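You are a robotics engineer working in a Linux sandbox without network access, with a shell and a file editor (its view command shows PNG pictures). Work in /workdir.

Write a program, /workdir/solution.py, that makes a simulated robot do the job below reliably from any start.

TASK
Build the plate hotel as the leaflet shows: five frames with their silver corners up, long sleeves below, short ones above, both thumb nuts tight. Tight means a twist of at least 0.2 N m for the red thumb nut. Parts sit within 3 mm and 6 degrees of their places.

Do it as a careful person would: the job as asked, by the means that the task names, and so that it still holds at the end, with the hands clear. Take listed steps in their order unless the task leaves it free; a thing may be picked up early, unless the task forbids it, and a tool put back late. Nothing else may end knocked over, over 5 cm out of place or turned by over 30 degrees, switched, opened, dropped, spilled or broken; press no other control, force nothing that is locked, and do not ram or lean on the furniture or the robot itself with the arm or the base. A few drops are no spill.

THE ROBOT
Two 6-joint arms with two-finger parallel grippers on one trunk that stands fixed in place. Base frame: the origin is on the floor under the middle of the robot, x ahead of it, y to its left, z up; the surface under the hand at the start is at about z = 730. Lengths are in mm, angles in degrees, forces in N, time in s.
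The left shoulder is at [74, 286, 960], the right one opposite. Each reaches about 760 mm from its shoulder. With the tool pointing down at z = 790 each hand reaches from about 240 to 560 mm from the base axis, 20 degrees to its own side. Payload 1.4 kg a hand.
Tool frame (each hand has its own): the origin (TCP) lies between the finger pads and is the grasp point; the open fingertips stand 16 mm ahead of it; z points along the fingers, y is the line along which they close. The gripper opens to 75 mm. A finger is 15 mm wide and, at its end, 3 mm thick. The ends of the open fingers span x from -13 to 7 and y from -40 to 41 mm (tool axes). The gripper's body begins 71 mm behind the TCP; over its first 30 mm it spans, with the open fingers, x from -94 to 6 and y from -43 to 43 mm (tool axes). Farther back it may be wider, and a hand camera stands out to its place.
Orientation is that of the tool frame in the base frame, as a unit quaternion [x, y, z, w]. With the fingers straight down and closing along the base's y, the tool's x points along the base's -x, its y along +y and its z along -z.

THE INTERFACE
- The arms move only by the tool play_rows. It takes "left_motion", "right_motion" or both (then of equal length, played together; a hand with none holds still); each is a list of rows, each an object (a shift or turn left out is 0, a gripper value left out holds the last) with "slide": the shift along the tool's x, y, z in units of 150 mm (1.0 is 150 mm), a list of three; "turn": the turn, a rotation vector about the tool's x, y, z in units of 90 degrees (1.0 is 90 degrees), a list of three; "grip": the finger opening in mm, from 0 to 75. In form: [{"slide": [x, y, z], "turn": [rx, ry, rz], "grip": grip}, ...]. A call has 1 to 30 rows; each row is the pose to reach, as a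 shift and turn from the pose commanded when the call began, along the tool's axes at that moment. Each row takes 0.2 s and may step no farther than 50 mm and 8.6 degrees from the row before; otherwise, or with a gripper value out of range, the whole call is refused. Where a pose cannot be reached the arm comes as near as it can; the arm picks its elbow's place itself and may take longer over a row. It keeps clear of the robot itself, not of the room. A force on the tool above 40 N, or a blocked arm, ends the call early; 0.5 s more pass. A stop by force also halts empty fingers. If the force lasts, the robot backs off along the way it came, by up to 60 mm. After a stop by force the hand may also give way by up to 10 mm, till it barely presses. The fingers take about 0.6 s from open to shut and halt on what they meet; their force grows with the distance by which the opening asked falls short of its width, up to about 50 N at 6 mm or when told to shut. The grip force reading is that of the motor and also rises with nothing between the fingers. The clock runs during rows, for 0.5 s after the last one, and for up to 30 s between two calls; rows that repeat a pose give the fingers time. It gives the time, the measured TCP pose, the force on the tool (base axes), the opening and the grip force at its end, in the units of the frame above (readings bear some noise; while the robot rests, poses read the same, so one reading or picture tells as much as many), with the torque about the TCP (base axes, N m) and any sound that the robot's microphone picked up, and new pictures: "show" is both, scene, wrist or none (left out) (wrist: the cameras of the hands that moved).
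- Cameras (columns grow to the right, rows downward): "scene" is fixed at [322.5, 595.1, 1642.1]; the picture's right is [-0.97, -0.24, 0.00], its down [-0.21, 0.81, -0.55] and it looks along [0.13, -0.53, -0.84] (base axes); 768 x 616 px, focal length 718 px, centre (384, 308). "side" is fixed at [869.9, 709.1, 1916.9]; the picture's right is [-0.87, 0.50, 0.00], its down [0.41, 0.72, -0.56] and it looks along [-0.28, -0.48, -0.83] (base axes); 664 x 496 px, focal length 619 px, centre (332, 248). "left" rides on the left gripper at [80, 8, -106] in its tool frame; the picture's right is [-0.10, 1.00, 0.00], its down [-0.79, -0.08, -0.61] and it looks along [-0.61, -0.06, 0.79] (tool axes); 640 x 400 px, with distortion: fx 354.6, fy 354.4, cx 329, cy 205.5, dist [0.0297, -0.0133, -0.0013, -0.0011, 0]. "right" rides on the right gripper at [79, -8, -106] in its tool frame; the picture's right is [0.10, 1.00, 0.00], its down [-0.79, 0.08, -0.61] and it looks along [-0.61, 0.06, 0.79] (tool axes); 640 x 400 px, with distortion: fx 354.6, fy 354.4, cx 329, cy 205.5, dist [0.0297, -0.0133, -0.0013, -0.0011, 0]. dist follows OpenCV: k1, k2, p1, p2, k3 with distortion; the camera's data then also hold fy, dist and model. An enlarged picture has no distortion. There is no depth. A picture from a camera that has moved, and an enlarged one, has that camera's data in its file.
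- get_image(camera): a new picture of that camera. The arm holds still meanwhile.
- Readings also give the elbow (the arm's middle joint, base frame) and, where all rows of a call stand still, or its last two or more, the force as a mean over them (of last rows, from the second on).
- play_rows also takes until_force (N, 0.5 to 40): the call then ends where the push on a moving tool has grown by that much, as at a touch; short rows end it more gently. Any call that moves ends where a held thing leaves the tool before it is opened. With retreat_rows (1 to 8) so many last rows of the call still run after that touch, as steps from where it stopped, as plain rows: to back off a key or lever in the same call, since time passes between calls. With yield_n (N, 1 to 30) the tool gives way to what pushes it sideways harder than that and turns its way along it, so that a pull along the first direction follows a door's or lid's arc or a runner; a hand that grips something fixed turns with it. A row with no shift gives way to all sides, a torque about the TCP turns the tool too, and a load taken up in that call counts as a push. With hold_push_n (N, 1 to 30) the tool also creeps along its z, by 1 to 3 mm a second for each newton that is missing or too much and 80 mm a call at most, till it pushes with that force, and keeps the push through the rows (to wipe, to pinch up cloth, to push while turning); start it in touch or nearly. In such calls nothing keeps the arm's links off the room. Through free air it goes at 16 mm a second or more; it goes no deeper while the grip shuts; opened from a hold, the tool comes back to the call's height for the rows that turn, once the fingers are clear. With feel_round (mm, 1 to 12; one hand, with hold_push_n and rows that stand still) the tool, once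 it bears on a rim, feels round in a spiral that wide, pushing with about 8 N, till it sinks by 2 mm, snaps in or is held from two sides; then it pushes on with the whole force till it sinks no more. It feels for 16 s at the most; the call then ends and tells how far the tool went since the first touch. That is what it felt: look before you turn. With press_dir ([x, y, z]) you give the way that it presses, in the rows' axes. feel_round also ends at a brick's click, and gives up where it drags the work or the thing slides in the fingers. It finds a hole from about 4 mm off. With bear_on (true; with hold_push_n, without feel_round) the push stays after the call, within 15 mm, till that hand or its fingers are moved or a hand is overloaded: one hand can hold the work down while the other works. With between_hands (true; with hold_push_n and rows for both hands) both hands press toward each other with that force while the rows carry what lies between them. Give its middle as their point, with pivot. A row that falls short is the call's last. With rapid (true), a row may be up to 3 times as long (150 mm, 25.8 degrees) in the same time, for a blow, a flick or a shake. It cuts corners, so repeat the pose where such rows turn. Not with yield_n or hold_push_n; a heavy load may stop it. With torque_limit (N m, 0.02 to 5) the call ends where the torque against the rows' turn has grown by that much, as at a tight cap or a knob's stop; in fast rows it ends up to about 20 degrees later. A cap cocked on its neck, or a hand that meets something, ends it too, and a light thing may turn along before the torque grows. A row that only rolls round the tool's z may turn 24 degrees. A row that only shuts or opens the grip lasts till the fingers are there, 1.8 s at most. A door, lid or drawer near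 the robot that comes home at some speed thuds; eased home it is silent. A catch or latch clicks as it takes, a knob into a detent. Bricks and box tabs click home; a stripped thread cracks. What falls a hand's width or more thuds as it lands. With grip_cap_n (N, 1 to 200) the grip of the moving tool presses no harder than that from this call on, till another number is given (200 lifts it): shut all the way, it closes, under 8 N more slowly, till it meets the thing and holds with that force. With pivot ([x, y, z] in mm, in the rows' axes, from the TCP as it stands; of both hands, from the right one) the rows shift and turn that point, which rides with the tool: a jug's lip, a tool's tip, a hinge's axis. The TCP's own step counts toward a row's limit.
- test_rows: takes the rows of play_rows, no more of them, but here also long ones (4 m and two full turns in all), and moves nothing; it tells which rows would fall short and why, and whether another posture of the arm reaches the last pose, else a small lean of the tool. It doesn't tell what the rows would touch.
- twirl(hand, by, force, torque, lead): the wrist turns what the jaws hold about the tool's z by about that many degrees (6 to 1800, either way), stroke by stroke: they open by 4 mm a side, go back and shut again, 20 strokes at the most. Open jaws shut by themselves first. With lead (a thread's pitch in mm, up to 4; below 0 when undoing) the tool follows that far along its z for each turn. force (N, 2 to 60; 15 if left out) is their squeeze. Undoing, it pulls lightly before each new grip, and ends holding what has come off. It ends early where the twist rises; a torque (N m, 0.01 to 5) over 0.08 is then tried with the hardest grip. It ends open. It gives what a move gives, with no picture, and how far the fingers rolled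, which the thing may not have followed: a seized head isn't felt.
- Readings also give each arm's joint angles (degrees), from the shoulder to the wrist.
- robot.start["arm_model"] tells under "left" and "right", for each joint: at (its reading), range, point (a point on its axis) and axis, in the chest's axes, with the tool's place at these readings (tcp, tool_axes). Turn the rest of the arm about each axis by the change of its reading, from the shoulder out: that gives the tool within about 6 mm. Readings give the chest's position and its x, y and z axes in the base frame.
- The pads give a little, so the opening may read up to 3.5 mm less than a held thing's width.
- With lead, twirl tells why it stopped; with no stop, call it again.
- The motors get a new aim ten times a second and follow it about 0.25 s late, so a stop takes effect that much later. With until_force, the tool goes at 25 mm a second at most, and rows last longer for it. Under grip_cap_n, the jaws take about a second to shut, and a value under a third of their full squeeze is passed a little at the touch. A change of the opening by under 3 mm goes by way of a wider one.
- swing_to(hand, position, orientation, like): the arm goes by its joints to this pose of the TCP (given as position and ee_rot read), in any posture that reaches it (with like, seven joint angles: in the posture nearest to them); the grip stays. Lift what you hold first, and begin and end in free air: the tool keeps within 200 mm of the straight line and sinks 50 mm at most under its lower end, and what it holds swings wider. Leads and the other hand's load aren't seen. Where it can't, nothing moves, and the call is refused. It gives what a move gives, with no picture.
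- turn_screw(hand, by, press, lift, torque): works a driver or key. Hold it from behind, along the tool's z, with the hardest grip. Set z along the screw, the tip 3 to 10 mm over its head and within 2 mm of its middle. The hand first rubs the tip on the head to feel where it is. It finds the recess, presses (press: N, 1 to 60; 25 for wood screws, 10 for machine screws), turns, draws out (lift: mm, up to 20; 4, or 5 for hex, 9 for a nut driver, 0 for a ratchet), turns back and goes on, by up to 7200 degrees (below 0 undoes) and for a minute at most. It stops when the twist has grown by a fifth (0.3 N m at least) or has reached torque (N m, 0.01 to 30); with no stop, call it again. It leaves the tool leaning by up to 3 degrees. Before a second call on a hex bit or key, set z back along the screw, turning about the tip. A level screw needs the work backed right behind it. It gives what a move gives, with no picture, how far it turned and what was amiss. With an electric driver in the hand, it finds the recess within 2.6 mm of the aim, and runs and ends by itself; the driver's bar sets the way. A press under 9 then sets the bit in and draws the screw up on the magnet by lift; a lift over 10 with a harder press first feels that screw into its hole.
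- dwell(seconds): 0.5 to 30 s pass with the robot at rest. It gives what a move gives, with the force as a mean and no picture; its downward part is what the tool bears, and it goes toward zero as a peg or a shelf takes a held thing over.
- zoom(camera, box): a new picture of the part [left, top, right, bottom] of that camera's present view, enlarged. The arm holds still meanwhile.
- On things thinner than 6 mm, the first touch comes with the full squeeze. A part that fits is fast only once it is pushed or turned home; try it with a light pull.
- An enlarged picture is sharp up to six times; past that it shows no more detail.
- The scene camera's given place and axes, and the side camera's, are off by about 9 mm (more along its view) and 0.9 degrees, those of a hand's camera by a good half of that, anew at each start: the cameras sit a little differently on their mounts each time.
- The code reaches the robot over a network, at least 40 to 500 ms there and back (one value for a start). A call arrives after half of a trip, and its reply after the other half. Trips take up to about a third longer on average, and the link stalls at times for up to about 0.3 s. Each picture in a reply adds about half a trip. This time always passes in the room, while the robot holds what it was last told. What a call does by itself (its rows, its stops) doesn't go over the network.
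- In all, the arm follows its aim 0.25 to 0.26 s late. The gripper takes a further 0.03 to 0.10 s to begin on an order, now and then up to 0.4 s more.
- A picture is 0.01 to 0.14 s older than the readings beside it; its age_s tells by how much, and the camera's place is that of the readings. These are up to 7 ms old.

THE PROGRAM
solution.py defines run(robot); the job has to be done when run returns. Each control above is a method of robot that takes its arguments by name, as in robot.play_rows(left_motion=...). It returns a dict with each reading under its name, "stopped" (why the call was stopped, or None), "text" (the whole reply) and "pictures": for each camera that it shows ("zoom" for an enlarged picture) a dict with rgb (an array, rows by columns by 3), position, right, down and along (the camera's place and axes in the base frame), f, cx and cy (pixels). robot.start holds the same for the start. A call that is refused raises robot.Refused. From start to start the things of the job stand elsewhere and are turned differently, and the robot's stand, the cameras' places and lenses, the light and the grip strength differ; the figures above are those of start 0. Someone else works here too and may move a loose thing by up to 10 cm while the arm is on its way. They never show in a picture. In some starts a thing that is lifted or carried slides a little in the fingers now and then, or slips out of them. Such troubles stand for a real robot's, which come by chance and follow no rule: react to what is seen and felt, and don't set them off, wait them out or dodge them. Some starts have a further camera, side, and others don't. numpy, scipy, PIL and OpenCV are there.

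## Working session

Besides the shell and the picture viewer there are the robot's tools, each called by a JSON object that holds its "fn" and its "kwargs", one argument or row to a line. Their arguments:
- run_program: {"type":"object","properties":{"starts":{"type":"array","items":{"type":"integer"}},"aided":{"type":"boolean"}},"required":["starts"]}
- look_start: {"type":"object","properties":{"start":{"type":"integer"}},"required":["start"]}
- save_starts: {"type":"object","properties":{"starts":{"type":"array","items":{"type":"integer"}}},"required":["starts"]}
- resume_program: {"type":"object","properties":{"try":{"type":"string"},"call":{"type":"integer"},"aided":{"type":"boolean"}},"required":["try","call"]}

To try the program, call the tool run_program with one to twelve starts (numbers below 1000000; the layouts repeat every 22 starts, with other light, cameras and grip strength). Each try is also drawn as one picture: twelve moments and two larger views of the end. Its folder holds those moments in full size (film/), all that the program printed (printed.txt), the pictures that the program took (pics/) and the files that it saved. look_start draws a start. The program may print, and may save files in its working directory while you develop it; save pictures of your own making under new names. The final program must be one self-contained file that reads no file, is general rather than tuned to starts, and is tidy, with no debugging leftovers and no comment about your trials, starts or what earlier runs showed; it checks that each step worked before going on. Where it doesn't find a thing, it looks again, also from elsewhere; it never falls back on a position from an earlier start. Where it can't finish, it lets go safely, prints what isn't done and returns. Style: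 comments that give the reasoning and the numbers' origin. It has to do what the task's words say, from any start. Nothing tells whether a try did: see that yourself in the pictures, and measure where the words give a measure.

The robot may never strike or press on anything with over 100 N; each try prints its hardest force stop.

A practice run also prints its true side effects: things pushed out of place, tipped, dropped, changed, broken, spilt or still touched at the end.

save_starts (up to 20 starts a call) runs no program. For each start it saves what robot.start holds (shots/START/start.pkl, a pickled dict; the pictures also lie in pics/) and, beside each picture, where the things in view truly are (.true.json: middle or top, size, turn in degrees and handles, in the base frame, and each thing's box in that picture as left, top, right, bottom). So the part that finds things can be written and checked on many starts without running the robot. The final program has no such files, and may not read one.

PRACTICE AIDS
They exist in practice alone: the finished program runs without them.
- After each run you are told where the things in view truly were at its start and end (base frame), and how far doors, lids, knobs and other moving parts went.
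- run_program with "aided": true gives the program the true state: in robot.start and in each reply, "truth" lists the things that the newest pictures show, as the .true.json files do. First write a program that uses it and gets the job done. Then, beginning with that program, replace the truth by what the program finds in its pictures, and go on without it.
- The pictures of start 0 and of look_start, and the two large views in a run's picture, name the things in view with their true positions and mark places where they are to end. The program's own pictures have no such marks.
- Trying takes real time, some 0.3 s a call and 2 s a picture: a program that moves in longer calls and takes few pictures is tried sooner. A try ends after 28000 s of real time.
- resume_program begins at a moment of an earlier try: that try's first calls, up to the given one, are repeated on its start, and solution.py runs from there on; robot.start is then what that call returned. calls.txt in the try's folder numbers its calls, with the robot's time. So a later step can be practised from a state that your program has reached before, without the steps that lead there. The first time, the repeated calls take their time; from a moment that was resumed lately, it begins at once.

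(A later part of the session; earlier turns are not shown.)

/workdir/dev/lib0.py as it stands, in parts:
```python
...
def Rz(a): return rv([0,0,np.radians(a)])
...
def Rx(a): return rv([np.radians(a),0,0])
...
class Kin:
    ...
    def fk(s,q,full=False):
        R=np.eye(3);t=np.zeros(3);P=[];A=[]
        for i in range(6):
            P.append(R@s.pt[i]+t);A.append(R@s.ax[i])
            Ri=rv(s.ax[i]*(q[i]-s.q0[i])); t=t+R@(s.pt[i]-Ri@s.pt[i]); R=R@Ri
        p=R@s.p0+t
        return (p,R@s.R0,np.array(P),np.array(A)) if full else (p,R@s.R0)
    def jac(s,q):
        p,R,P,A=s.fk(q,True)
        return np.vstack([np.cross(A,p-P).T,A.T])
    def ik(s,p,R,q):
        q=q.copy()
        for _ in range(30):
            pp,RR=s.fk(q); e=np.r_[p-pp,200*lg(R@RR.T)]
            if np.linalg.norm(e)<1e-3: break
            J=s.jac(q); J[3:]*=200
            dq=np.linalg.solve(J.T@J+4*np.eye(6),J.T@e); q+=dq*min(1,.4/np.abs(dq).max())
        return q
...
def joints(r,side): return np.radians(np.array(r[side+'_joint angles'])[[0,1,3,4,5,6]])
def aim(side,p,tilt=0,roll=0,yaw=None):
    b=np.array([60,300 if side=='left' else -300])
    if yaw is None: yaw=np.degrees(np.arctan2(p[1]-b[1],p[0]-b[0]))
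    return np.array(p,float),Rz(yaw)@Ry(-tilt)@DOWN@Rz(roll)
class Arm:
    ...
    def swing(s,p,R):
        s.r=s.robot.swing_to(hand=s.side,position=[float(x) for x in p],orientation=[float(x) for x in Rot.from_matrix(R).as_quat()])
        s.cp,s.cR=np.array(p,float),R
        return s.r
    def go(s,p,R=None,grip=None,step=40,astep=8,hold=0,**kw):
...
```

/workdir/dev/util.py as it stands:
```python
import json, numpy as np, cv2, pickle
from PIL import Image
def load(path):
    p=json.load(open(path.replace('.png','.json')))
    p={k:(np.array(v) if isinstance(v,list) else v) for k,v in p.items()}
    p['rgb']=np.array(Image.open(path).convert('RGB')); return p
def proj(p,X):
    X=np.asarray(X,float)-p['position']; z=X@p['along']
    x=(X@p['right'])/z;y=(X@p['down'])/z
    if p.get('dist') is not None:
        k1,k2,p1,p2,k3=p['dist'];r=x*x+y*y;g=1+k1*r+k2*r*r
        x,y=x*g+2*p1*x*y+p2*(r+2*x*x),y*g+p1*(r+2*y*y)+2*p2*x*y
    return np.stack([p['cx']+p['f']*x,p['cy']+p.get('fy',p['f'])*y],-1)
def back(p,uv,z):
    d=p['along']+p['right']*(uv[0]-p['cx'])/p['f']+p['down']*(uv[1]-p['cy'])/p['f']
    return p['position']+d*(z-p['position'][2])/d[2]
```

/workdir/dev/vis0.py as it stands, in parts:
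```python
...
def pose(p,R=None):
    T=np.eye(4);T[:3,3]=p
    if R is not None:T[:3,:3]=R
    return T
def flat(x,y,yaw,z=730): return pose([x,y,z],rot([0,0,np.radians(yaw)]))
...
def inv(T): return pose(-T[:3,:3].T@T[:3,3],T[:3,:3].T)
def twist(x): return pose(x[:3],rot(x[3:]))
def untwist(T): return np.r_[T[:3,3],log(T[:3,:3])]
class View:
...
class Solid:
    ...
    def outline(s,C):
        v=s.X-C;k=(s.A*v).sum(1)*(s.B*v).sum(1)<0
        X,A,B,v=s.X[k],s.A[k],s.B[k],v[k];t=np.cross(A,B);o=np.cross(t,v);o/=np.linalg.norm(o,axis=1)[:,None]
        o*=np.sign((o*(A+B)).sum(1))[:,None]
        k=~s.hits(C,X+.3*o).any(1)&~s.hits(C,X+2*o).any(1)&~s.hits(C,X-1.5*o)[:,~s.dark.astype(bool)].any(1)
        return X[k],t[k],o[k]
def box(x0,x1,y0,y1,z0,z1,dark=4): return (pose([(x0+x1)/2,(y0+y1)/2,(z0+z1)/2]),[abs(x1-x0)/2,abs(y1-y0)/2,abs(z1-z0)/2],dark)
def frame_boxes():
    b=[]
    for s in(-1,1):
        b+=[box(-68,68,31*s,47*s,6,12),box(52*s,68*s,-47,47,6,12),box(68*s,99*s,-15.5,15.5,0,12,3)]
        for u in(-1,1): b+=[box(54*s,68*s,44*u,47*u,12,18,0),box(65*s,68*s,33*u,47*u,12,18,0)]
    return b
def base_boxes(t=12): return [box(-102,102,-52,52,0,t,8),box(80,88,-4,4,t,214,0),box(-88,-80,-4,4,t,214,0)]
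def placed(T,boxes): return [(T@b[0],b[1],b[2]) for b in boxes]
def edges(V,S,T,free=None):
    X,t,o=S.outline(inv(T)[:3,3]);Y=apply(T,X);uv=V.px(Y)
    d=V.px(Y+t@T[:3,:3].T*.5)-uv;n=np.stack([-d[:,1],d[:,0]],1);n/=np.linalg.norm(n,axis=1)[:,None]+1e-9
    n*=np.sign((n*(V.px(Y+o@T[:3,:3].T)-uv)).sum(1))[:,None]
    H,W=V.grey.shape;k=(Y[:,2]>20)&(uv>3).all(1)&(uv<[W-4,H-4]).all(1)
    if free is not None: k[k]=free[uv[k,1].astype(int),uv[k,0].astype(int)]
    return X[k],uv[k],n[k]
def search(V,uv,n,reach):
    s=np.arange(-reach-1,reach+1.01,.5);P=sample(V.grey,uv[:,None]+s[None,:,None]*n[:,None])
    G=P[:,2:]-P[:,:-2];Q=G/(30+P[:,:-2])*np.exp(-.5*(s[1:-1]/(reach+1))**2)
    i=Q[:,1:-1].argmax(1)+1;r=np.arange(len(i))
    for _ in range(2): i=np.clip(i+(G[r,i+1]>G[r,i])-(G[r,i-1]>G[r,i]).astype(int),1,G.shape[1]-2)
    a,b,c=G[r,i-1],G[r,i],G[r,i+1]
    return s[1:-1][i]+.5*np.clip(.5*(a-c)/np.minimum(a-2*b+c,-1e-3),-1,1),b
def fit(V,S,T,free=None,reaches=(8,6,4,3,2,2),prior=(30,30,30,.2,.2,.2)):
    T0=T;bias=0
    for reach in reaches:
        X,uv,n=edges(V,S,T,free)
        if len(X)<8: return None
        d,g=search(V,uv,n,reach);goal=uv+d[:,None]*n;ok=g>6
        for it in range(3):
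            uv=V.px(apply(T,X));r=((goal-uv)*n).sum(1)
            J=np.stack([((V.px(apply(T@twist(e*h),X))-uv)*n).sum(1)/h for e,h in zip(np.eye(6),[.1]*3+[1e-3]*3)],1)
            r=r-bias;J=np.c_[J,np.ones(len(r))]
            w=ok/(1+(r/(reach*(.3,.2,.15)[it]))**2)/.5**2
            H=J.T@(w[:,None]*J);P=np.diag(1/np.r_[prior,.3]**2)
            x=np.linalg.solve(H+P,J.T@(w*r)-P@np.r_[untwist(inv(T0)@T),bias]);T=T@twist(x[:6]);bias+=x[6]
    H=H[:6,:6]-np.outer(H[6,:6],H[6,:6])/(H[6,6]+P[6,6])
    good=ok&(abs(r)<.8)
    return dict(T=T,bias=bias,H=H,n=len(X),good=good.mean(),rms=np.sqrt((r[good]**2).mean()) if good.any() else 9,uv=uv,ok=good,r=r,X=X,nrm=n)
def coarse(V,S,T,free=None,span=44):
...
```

View /workdir/dev/m1.png

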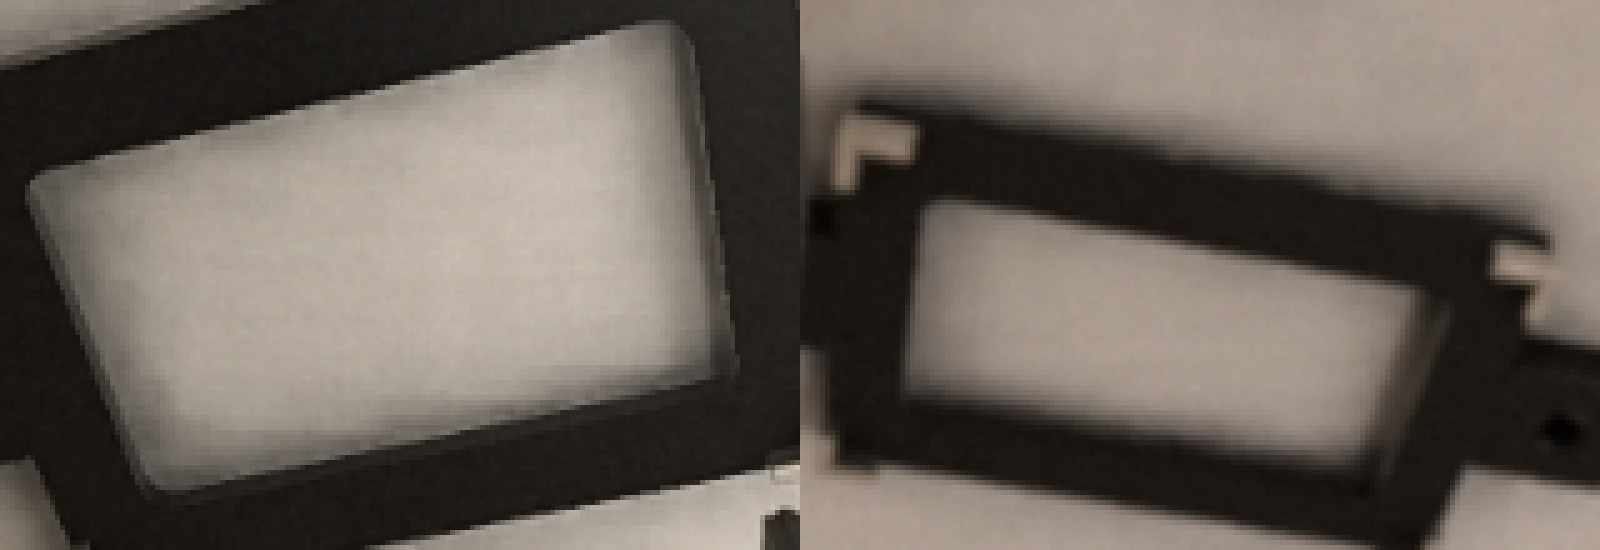

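```bash
cd /workdir; cat > dev/e4.py <<'E'
def run(robot):
    L=Arm(robot,'left')
    log=[]
    def rec(tag):
        r=robot.dwell(seconds=.5);p=robot.get_image(camera='left')
        log.append((tag,L.cp,L.cR,r,L.r,p['pictures']['left']))
    L.swing(*aim('left',[330,300,950]))
    L.go(*aim('left',[430,280,900],10))
    q0=L.K.ik(L.cp,L.cR,joints(L.r,'left'))
    amp=np.radians([.8,3,3,4,1.5,3])
    for s in list(np.linspace(0,1,6))+list(np.linspace(1,-1,13))[1:]+list(np.linspace(-1,1,13))[1:]:
        L.go(*L.K.fk(q0+amp*s));rec('ramp')
    rng=np.random.default_rng(1)
    for k in range(26):
        p=np.array([rng.uniform(340,520),rng.uniform(120,340),rng.uniform(830,960)])
        tilt=rng.uniform(0,1)*15+(p[0]-340)/180*12
        pp,R=aim('left',p,tilt,0,rng.uniform(-25,25))
        R=R@Rx(rng.uniform(-15,15))@Rz(rng.uniform(-30,30))
        L.go(pp,R);rec('rand')
    pickle.dump(log,open('log.pkl','wb'))
E
cat dev/lib0.py dev/e4.py > solution.py
```

```text
(no output)
```

{"fn": "run_program", "kwargs": {
  "starts": [4,26,20]
}}

```text
start 4: the program ran to its end; ended at 143 s after 170 calls; force stops 0; side effects: none; picture: runs/008_start4/film.png
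truly, at the start (base frame, mm): hotel base middle [602.0, -1.0, 837.0], turned -86.0 degrees; plate frame middle [676.0, 243.0, 739.0], turned -90.0 degrees; long sleeve middle [751.0, -75.0, 750.0], turned -103.0 degrees; long sleeve middle [430.0, -89.0, 756.0], turned 31.0 degrees; plate frame middle [757.0, -284.0, 739.0], turned -18.0 degrees; long sleeve middle [380.0, 93.0, 750.0], turned -137.0 degrees; long sleeve middle [449.0, -155.0, 750.0], turned 46.0 degrees; plate frame middle [561.0, 256.0, 739.0], turned -92.0 degrees; short sleeve middle [457.0, -275.0, 742.0], turned -122.0 degrees; short sleeve middle [385.0, -281.0, 742.0], turned -75.0 degrees; plate frame middle [565.0, -283.0, 739.0], turned -94.0 degrees; short sleeve middle [692.0, 3.0, 742.0], turned 121.0 degrees; short sleeve middle [645.0, -146.0, 742.0], turned -125.0 degrees; plate frame middle [427.0, 279.0, 739.0], turned -83.0 degrees; red thumb nut middle [509.0, -457.0, 738.0], turned -170.0 degrees; red thumb nut middle [406.0, -329.0, 738.0], turned -130.0 degrees
truly, at the end (base frame, mm): hotel base middle [602.0, -1.0, 837.0], turned -86.0 degrees; plate frame middle [676.0, 243.0, 739.0], turned -90.0 degrees; long sleeve middle [751.0, -75.0, 750.0], turned -103.0 degrees; long sleeve middle [430.0, -89.0, 756.0], turned 31.0 degrees; plate frame middle [757.0, -284.0, 739.0], turned -18.0 degrees; long sleeve middle [380.0, 93.0, 750.0], turned -137.0 degrees; long sleeve middle [449.0, -155.0, 750.0], turned 46.0 degrees; plate frame middle [561.0, 256.0, 739.0], turned -92.0 degrees; short sleeve middle [457.0, -275.0, 742.0], turned -122.0 degrees; short sleeve middle [385.0, -281.0, 742.0], turned -75.0 degrees; plate frame middle [565.0, -283.0, 739.0], turned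 -94.0 degrees; short sleeve middle [692.0, 3.0, 742.0], turned 121.0 degrees; short sleeve middle [645.0, -146.0, 742.0], turned -125.0 degrees; plate frame middle [427.0, 279.0, 739.0], turned -83.0 degrees; red thumb nut middle [509.0, -457.0, 738.0], turned -170.0 degrees; red thumb nut middle [406.0, -329.0, 738.0], turned -130.0 degrees

start 26: the program ran to its end; ended at 169 s after 170 calls; force stops 0; side effects: none; picture: runs/008_start26/film.png
truly, at the start (base frame, mm): hotel base middle [602.0, -1.0, 837.0], turned -86.0 degrees; plate frame middle [676.0, 243.0, 739.0], turned -90.0 degrees; long sleeve middle [751.0, -75.0, 750.0], turned -103.0 degrees; long sleeve middle [430.0, -89.0, 756.0], turned 31.0 degrees; plate frame middle [757.0, -284.0, 739.0], turned -18.0 degrees; long sleeve middle [380.0, 93.0, 750.0], turned -137.0 degrees; long sleeve middle [449.0, -155.0, 750.0], turned 46.0 degrees; plate frame middle [561.0, 256.0, 739.0], turned -92.0 degrees; short sleeve middle [457.0, -275.0, 742.0], turned -122.0 degrees; short sleeve middle [385.0, -281.0, 742.0], turned -75.0 degrees; plate frame middle [565.0, -283.0, 739.0], turned -94.0 degrees; short sleeve middle [692.0, 3.0, 742.0], turned 121.0 degrees; short sleeve middle [645.0, -146.0, 742.0], turned -125.0 degrees; plate frame middle [427.0, 279.0, 739.0], turned -83.0 degrees; red thumb nut middle [509.0, -457.0, 738.0], turned -170.0 degrees; red thumb nut middle [406.0, -329.0, 738.0], turned -130.0 degrees
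truly, at the end (base frame, mm): hotel base middle [602.0, -1.0, 837.0], turned -86.0 degrees; plate frame middle [676.0, 243.0, 739.0], turned -90.0 degrees; long sleeve middle [751.0, -75.0, 750.0], turned -103.0 degrees; long sleeve middle [430.0, -89.0, 756.0], turned 31.0 degrees; plate frame middle [757.0, -284.0, 739.0], turned -18.0 degrees; long sleeve middle [380.0, 93.0, 750.0], turned -137.0 degrees; long sleeve middle [449.0, -155.0, 750.0], turned 46.0 degrees; plate frame middle [561.0, 256.0, 739.0], turned -92.0 degrees; short sleeve middle [457.0, -275.0, 742.0], turned -122.0 degrees; short sleeve middle [385.0, -281.0, 742.0], turned -75.0 degrees; plate frame middle [565.0, -283.0, 739.0], turned -94.0 degrees; short sleeve middle [692.0, 3.0, 742.0], turned 121.0 degrees; short sleeve middle [645.0, -146.0, 742.0], turned -125.0 degrees; plate frame middle [427.0, 279.0, 739.0], turned -83.0 degrees; red thumb nut middle [509.0, -457.0, 738.0], turned -170.0 degrees; red thumb nut middle [406.0, -329.0, 738.0], turned -130.0 degrees

start 20: the program ran to its end; ended at 161 s after 170 calls; force stops 0; side effects: none; picture: runs/008_start20/film.png
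truly, at the start (base frame, mm): hotel base middle [579.0, -10.0, 837.0], turned -91.0 degrees; plate frame middle [667.0, 232.0, 739.0], turned -90.0 degrees; long sleeve middle [689.0, -20.0, 750.0], turned -44.0 degrees; long sleeve middle [484.0, 79.0, 750.0], turned -178.0 degrees; plate frame middle [720.0, -284.0, 739.0], turned 86.0 degrees; long sleeve middle [378.0, -208.0, 750.0], turned -153.0 degrees; long sleeve middle [360.0, -167.0, 750.0], turned -156.0 degrees; plate frame middle [543.0, 225.0, 739.0], turned -92.0 degrees; short sleeve middle [337.0, 28.0, 742.0], turned -23.0 degrees; short sleeve middle [561.0, -153.0, 742.0], turned 174.0 degrees; plate frame middle [522.0, -290.0, 739.0], turned -82.0 degrees; short sleeve middle [435.0, -405.0, 742.0], turned 1.0 degrees; short sleeve middle [452.0, -145.0, 742.0], turned 11.0 degrees; plate frame middle [393.0, 245.0, 739.0], turned 97.0 degrees; red thumb nut middle [406.0, -286.0, 738.0], turned -170.0 degrees; red thumb nut middle [334.0, -404.0, 738.0], turned 5.0 degrees
truly, at the end (base frame, mm): hotel base middle [579.0, -10.0, 837.0], turned -91.0 degrees; plate frame middle [667.0, 232.0, 739.0], turned -90.0 degrees; long sleeve middle [689.0, -20.0, 750.0], turned -44.0 degrees; long sleeve middle [484.0, 79.0, 750.0], turned -178.0 degrees; plate frame middle [720.0, -284.0, 739.0], turned 86.0 degrees; long sleeve middle [378.0, -208.0, 750.0], turned -153.0 degrees; long sleeve middle [360.0, -167.0, 750.0], turned -156.0 degrees; plate frame middle [543.0, 225.0, 739.0], turned -92.0 degrees; short sleeve middle [337.0, 28.0, 742.0], turned -23.0 degrees; short sleeve middle [561.0, -153.0, 742.0], turned 174.0 degrees; plate frame middle [522.0, -290.0, 739.0], turned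 -82.0 degrees; short sleeve middle [435.0, -405.0, 742.0], turned 1.0 degrees; short sleeve middle [452.0, -145.0, 742.0], turned 11.0 degrees; plate frame middle [393.0, 245.0, 739.0], turned 97.0 degrees; red thumb nut middle [406.0, -286.0, 738.0], turned -170.0 degrees; red thumb nut middle [334.0, -404.0, 738.0], turned 5.0 degrees
```

```bash
cd /workdir; python3 - <<'E'
s=open('dev/vis0.py').read()
s=s.replace("        return X[k],t[k],o[k]","        s.crisp=((A[:,2]>.9)&((A*v).sum(1)<0)|(B[:,2]>.9)&((B*v).sum(1)<0))[k]\n        return X[k],t[k],o[k]")
s=s.replace("    return X[k],uv[k],n[k]\n","    V.crisp=S.crisp[k]\n    return X[k],uv[k],n[k]\n")
s=s.replace("    G=P[:,2:]-P[:,:-2];Q=","    G=P[:,2:]-P[:,:-2];G=np.where(V.crisp[:,None],G,G*80/(10+P[:,1:-1]));Q=")
s=s.replace("w=ok/(1+","w=ok*np.where(V.crisp,1,.15)/(1+")
open('dev/vis0.py','w').write(s)
E
cat > dev/a4.py <<'E'
import sys,time;sys.path.insert(0,'/workdir/dev')
from vis0 import *
import pickle,json
np.set_printoptions(precision=2,suppress=True,linewidth=200)
free=np.ones((400,640),np.uint8)
for p in [[(205,160),(242,160),(250,400),(20,400),(40,335)],[(390,145),(425,145),(610,335),(610,400),(395,400)],[(295,330),(600,315),(600,400),(295,400)]]: cv2.fillPoly(free,[np.array(p)],0)
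free=free>0
for S in (4,26,20):
    st=pickle.load(open(f'shots/{S}/start.pkl','rb'));th=json.load(open(f'shots/{S}/pics/000_scene.true.json'))['things']
    objs=[(flat(*t['centre'][:2],t['yaw']),frame_boxes() if t['name']=='plate frame' else base_boxes()) for t in th if t['name'] in('plate frame','hotel base')]
    V=View(st['pictures']['scene'])
    W=Solid(sum([placed(T,b) for T,b in objs],[]))
    T,sc=coarse(V,W,inv(V.T),span=24);f=fit(V,W,T)
    for it in range(3):
        objs=[(inv(f['T'])@fit(V,Solid(b),f['T']@T,reaches=(3,2,2),prior=(9,9,.01,1e-4,1e-4,.1))['T'],b) for T,b in objs]
        W=Solid(sum([placed(T,b) for T,b in objs],[]));f=fit(V,W,f['T'],reaches=(2,2))
    out=[];D=np.eye(4)
    for tag,cp,cR,r,r0,p in pickle.load(open(f'runs/008_start{S}/log.pkl','rb')):
        V=View(p)
        T,sc=coarse(V,W,D@inv(V.T),free,span=44 if not out else 18);g=fit(V,W,T,free)
        if not out: D=g['T']@V.T
        out.append((tag,cp,cR,r,r0,V.T,g['T'],g['H'],g['good']))
    print(S,np.array([o[-1] for o in out]))
    pickle.dump(out,open(f'dev/cal{S}.pkl','wb'))
E
python3 dev/a4.py
cat > dev/a5.py <<'E'
import sys;sys.path.insert(0,'/workdir/dev')
import lib0,pickle
from vis0 import *
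np.set_printoptions(precision=2,suppress=True,linewidth=200)
import matplotlib;matplotlib.use('Agg');import matplotlib.pyplot as plt
fig,ax=plt.subplots(6,6,figsize=(18,13))
for row,S in enumerate((4,26,20)):
    K=lib0.Kin(pickle.load(open(f'shots/{S}/start.pkl','rb')),'left');out=pickle.load(open(f'dev/cal{S}.pkl','rb'))
    Q=[];C=[];Tq=[];Q0=[];tau=[]
    for tag,cp,cR,r,r0,Tr,Tf,H,good in out:
        if tag!='ramp':continue
        p,R=lib0.pose(r,'left');q=K.ik(p,R,lib0.joints(r,'left'));Q.append(q);C.append(K.ik(cp,cR,q));Q0.append(K.ik(*lib0.pose(r0,'left'),q))
        Tt=inv(Tf)@inv(Tr)@pose(p,R);Tq.append(K.ik(Tt[:3,3],Tt[:3,:3],q))
        J=K.jac(q);tau.append(J.T@np.r_[np.array(r['left_ft_force'])/1000,r['left_wrist_torque']])
    Q,C,Tq,Q0=[np.degrees(x) for x in(Q,C,Tq,Q0)];tau=np.array(tau)
    print(S,'Kp',[round(np.polyfit(np.radians(C[:,j]-Q[:,j]),tau[:,j],1)[0],1) for j in range(6)])
    for j in range(6):
        ax[2*row,j].plot(C[:,j]-C[0,j],Q[:,j]-C[:,j],'.-');ax[2*row,j].plot(C[:,j]-C[0,j],Q0[:,j]-C[:,j],'r:');ax[2*row,j].grid()
        ax[2*row+1,j].plot(C[:,j]-C[0,j],Tq[:,j]-Q[:,j],'g.-');ax[2*row+1,j].grid()
plt.tight_layout();plt.savefig('dev/m1.png',dpi=90)
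E
python3 dev/a5.py
```

```text
4 [0.75 0.76 0.77 0.77 0.79 0.76 0.77 0.78 0.79 0.79 0.8  0.8  0.78 0.77 0.8  0.79 0.82 0.83 0.83 0.84 0.83 0.81 0.81 0.82 0.76 0.79 0.81 0.78 0.8  0.78 0.9  0.82 0.73 0.86 0.83 0.74 0.84 0.91 0.88
 0.84 0.86 0.88 0.8  0.79 0.82 0.72 0.84 0.8  0.82 0.84 0.78 0.76 0.92 0.82 0.88 0.73]
26 [0.78 0.78 0.75 0.77 0.73 0.78 0.75 0.78 0.76 0.74 0.75 0.75 0.73 0.76 0.8  0.82 0.82 0.83 0.83 0.83 0.82 0.85 0.85 0.82 0.79 0.75 0.76 0.74 0.74 0.75 0.9  0.78 0.72 0.83 0.79 0.73 0.84 0.88 0.85
 0.85 0.85 0.87 0.77 0.78 0.76 0.75 0.83 0.76 0.69 0.82 0.76 0.73 0.85 0.79 0.83 0.72]
20 [0.8  0.81 0.8  0.81 0.84 0.82 0.84 0.83 0.84 0.83 0.82 0.82 0.81 0.8  0.8  0.79 0.79 0.79 0.78 0.78 0.78 0.79 0.79 0.8  0.79 0.81 0.82 0.8  0.83 0.82 0.81 0.72 0.69 0.71 0.69 0.73 0.8  0.82 0.83
 0.76 0.77 0.83 0.71 0.71 0.84 0.67 0.8  0.76 0.55 0.83 0.71 0.71 0.77 0.8  0.83 0.57]Traceback (most recent call last):
  File "/workdir/dev/a5.py", line 5, in <module>
    import matplotlib;matplotlib.use('Agg');import matplotlib.pyplot as plt
    ^^^^^^^^^^^^^^^^^
ModuleNotFoundError: No module named 'matplotlib'
```

```bash
cd /workdir; cat >> dev/util.py <<'E'
def plots(grid,path,w=290,h=200):
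    """grid[row][col] = list of (x,y) series"""
    M=np.full((len(grid)*h,max(map(len,grid))*w,3),255,np.uint8);cols=[(0,0,200),(220,0,0),(0,150,0),(200,120,0),(150,0,150),(0,150,150)]
    for i,row in enumerate(grid):
        for j,ser in enumerate(row):
            xs=np.concatenate([s[0] for s in ser]);ys=np.concatenate([s[1] for s in ser])
            x0,x1,y0,y1=xs.min(),xs.max()+1e-9,ys.min(),ys.max()+1e-9
            f=lambda x,y:(int(j*w+42+(x-x0)/(x1-x0)*(w-50)),int(i*h+h-18-(y-y0)/(y1-y0)*(h-26)))
            cv2.rectangle(M,f(x0,y0),f(x1,y1),(200,200,200))
            if y0<0<y1: cv2.line(M,f(x0,0),f(x1,0),(200,200,200))
            for k,s in enumerate(ser):
                P=[f(a,b) for a,b in zip(s[0],s[1])]
                if len(s)<3: cv2.polylines(M,[np.array(P)],False,cols[k%6],1,cv2.LINE_AA)
                for p in P: cv2.circle(M,p,2,cols[k%6],-1)
            for t,p in (('%.2f'%y1,(j*w,i*h+14)),('%.2f'%y0,(j*w,i*h+h-18)),('%.1f'%x0,(j*w+40,i*h+h-4)),('%.1f'%x1,(j*w+w-45,i*h+h-4))): cv2.putText(M,t,p,0,.38,(0,0,0),1,cv2.LINE_AA)
    Image.fromarray(M).save(path)
E
python3 - <<'E'
s=open('dev/a5.py').read()
s=s.replace("import matplotlib;matplotlib.use('Agg');import matplotlib.pyplot as plt\nfig,ax=plt.subplots(6,6,figsize=(18,13))","from util import plots\nG=[]")
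s=s[:s.index("    for j in range(6):\n        ax")]+"""    G.append([[(C[:,j]-C[0,j],Q[:,j]-C[:,j]),(C[:,j]-C[0,j],Q0[:,j]-C[:,j])] for j in range(6)])
    G.append([[(C[:,j]-C[0,j],Tq[:,j]-Q[:,j])] for j in range(6)])
plots(G,'dev/m1.png')
"""
open('dev/a5.py','w').write(s)
E
python3 dev/a5.py
```

```text
4 Kp [np.float64(-21.5), np.float64(-18.2), np.float64(-21.1), np.float64(-2.6), np.float64(4.1), np.float64(-4.7)]
26 Kp [np.float64(-28.4), np.float64(-21.7), np.float64(-23.0), np.float64(-2.8), np.float64(5.0), np.float64(-3.9)]
20 Kp [np.float64(-30.4), np.float64(-19.2), np.float64(-29.6), np.float64(-9.8), np.float64(5.3), np.float64(-4.6)]
```

View /workdir/dev/m1.png

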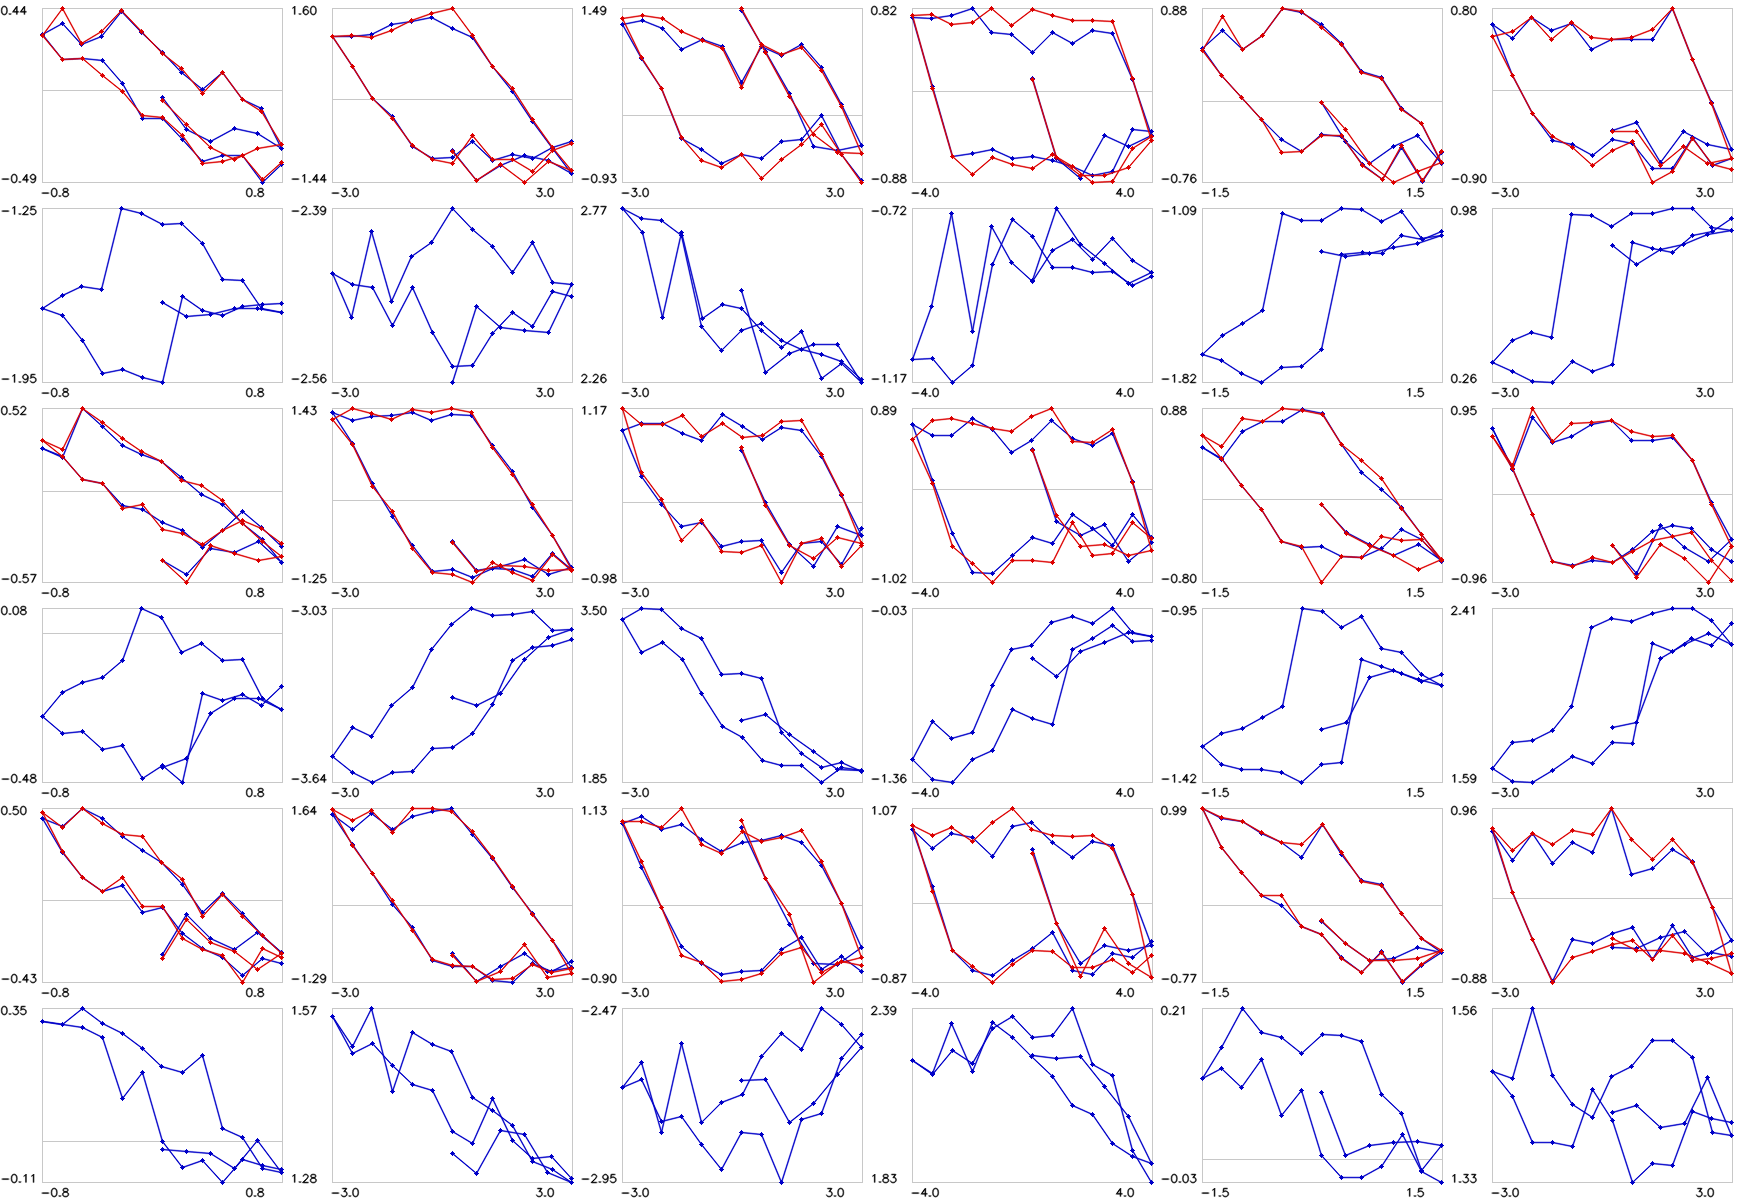

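```bash
cd /workdir; cat > dev/a6.py <<'E'
import sys;sys.path.insert(0,'/workdir/dev')
import lib0,pickle
from vis0 import *
from scipy.optimize import least_squares
np.set_printoptions(precision=2,suppress=True,linewidth=200)
def grav(K,q):
    p,R,P,A=K.fk(q,True)
    com=[((P[1]+P[2])/2,1.2,1),((P[2]+P[3])/2,1.0,2),((P[3]+P[4])/2,.45,3),((P[4]+P[5])/2,.4,4),(p+R@[-40,0,-85],.65,5)]
    return np.array([sum(np.cross(c-P[j],[0,0,-9.81*m])@A[j]/1000 for c,m,l in com if l>=j) for j in range(6)])
for S in (4,26,20):
    K=lib0.Kin(pickle.load(open(f'shots/{S}/start.pkl','rb')),'left');out=pickle.load(open(f'dev/cal{S}.pkl','rb'));D=[]
    for tag,cp,cR,r,r0,Tr,Tf,H,good in out:
        p,R=lib0.pose(r,'left');q=K.ik(p,R,lib0.joints(r,'left'));qc=K.ik(cp,cR,q)
        if tag=='ramp' and len(D)>8: continue
        Cv=np.linalg.inv(H/9+1e-6*np.eye(6));Ad=np.eye(6)
        # H is for twists of the world in the camera: express in the camera
        Rr,t=Tf[:3,:3],Tf[:3,3];tx=np.cross(np.eye(3),t);Ad=np.block([[Rr,tx@Rr],[0*Rr,Rr]])
        Cv=Ad@Cv@Ad.T+np.diag([.3**2]*3+[.001**2]*3)
        D.append((q,qc,inv(pose(p,R))@Tr,Tf,np.linalg.cholesky(np.linalg.inv(Cv)).T,grav(K,q)))
    he=D[0][2]
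    for name,mask in (('offsets',[1]*6+[1]*6+[0]*18),('+flex',[1]*18+[0]*12),('+lash',[1]*24+[0]*6),('+glash',[1]*30)):
        mask=np.array(mask)
        def err(x):
            x=x*mask;E=[]
            for q,qc,_,Tf,Wt,g in D:
                qt=q+np.radians(x[:6]+x[12:18]*g+x[18:24]*np.tanh(np.degrees(qc-q)/.2)+x[24:30]*np.tanh(g/.1))
                Tc=pose(*K.fk(qt))@he@twist(np.r_[x[6:9],np.radians(x[9:12])])
                E.append(untwist(Tf@Tc))
            return np.array(E)
        f=lambda x:np.r_[np.concatenate([d[4]@e for d,e in zip(D,err(x))]),x/np.r_[[3]*6,[3]*3,[.4]*3,[.5]*6,[.3]*12]]
        s=least_squares(f,np.zeros(30),loss='soft_l1');E=err(s.x)
        tcp=E[:,:3]+np.cross(E[:,3:],[0,0,133])
        print(S,name,'cost %.0f'%s.cost,'tcp rms',tcp.std(0),'rot rms',np.degrees(E[:,3:].std(0)),'\n    ',(s.x*mask)[:mask.sum()])
    print(np.array([d[5] for d in D]).mean(0),np.array([d[5] for d in D]).std(0))
E
python3 dev/a6.py
```

```text
4 offsets cost 171 tcp rms [0.95 0.95 0.67] rot rms [0.14 0.21 0.16] 
     [ -0.65   0.25   0.19  -0.87  -1.59   1.41   5.09  -2.39 -11.48  -0.4    0.47   0.08]
4 +flex cost 160 tcp rms [0.92 0.91 0.46] rot rms [0.11 0.22 0.14] 
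     [-0.69 -0.51  0.79 -0.8  -1.65  1.34  5.02 -3.21 -8.8  -0.36  0.53  0.09  0.    0.03 -0.09  0.62  1.08  0.08]
4 +lash cost 114 tcp rms [0.74 0.83 0.49] rot rms [0.1  0.18 0.14] 
     [-0.64 -0.48  0.53 -0.68 -1.58  1.42  5.14 -3.33 -8.85 -0.43  0.47  0.07 -0.    0.04 -0.05  0.42  0.95  0.1  -0.16 -0.04 -0.02 -0.05 -0.03 -0.04]
4 +glash cost 113 tcp rms [0.74 0.83 0.5 ] rot rms [0.1  0.17 0.14] 
     [-0.63 -0.45  0.5  -0.56 -1.58  1.42  5.14 -3.41 -8.87 -0.44  0.47  0.07 -0.    0.04 -0.05  0.42  0.15  0.08 -0.16 -0.04 -0.02 -0.05 -0.03 -0.03  0.   -0.    0.   -0.09  0.11  0.63]
[ 0.    8.33  5.13  0.41 -0.02  0.  ] [0.   0.99 0.29 0.17 0.07 0.  ]
26 offsets cost 183 tcp rms [1.12 0.99 0.76] rot rms [0.15 0.22 0.17] 
     [ -0.62   0.21   0.24  -0.83  -1.48   1.71  -2.84   0.84 -15.05  -0.82   0.16   0.21]
26 +flex cost 164 tcp rms [1.09 1.03 0.47] rot rms [0.14 0.23 0.15] 
     [ -0.65  -0.44   0.9   -0.81  -1.53   1.68  -2.79  -0.32 -12.31  -0.75   0.19   0.23  -0.     0.02  -0.11   0.8    1.24   0.09]
26 +lash cost 114 tcp rms [0.88 0.95 0.45] rot rms [0.12 0.18 0.15] 
     [ -0.64  -0.68   1.    -0.67  -1.49   1.68  -3.09  -0.68 -11.78  -0.77   0.16   0.21   0.     0.04  -0.14   0.65   0.98   0.11  -0.16  -0.05  -0.03  -0.02  -0.04  -0.06]
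26 +glash cost 111 tcp rms [0.87 0.95 0.45] rot rms [0.12 0.18 0.14] 
     [ -0.64  -0.68   0.97  -0.59  -1.49   1.67  -3.1   -0.76 -11.72  -0.79   0.16   0.21   0.     0.04  -0.14   0.65   0.02   0.08  -0.16  -0.05  -0.03  -0.02  -0.04  -0.05   0.    -0.01   0.01  -0.04
   0.14   0.67]
[ 0.    8.34  5.12  0.41 -0.02  0.  ] [0.   0.99 0.3  0.17 0.07 0.  ]
20 offsets cost 177 tcp rms [1.34 1.04 0.61] rot rms [0.17 0.19 0.14] 
     [-0.32  0.95 -0.81  1.1  -0.25  1.02 -1.35  5.85 -0.16 -0.39  0.19  0.19]
20 +flex cost 164 tcp rms [1.3  0.94 0.74] rot rms [0.15 0.19 0.14] 
     [-0.28  1.22 -0.63  1.21 -0.29  1.07 -1.2   4.37  0.56 -0.39  0.24  0.22  0.   -0.03 -0.11  0.67 -0.19  0.02]
20 +lash cost 118 tcp rms [1.14 0.88 0.61] rot rms [0.14 0.14 0.11] 
     [-0.28  0.99 -0.67  1.3  -0.2   1.06 -1.43  4.49  0.85 -0.48  0.17  0.18  0.   -0.   -0.09  0.52 -0.22  0.01 -0.17 -0.08 -0.03 -0.03 -0.04 -0.05]
20 +glash cost 118 tcp rms [1.14 0.88 0.61] rot rms [0.14 0.14 0.11] 
     [-0.28  0.98 -0.66  1.29 -0.2   1.06 -1.43  4.49  0.85 -0.48  0.17  0.18 -0.   -0.   -0.09  0.52 -0.22  0.   -0.17 -0.08 -0.03 -0.03 -0.04 -0.05  0.    0.01 -0.01  0.02  0.    0.02]
[ 0.    8.34  5.13  0.41 -0.02  0.  ] [0.   0.99 0.29 0.17 0.07 0.  ]
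```

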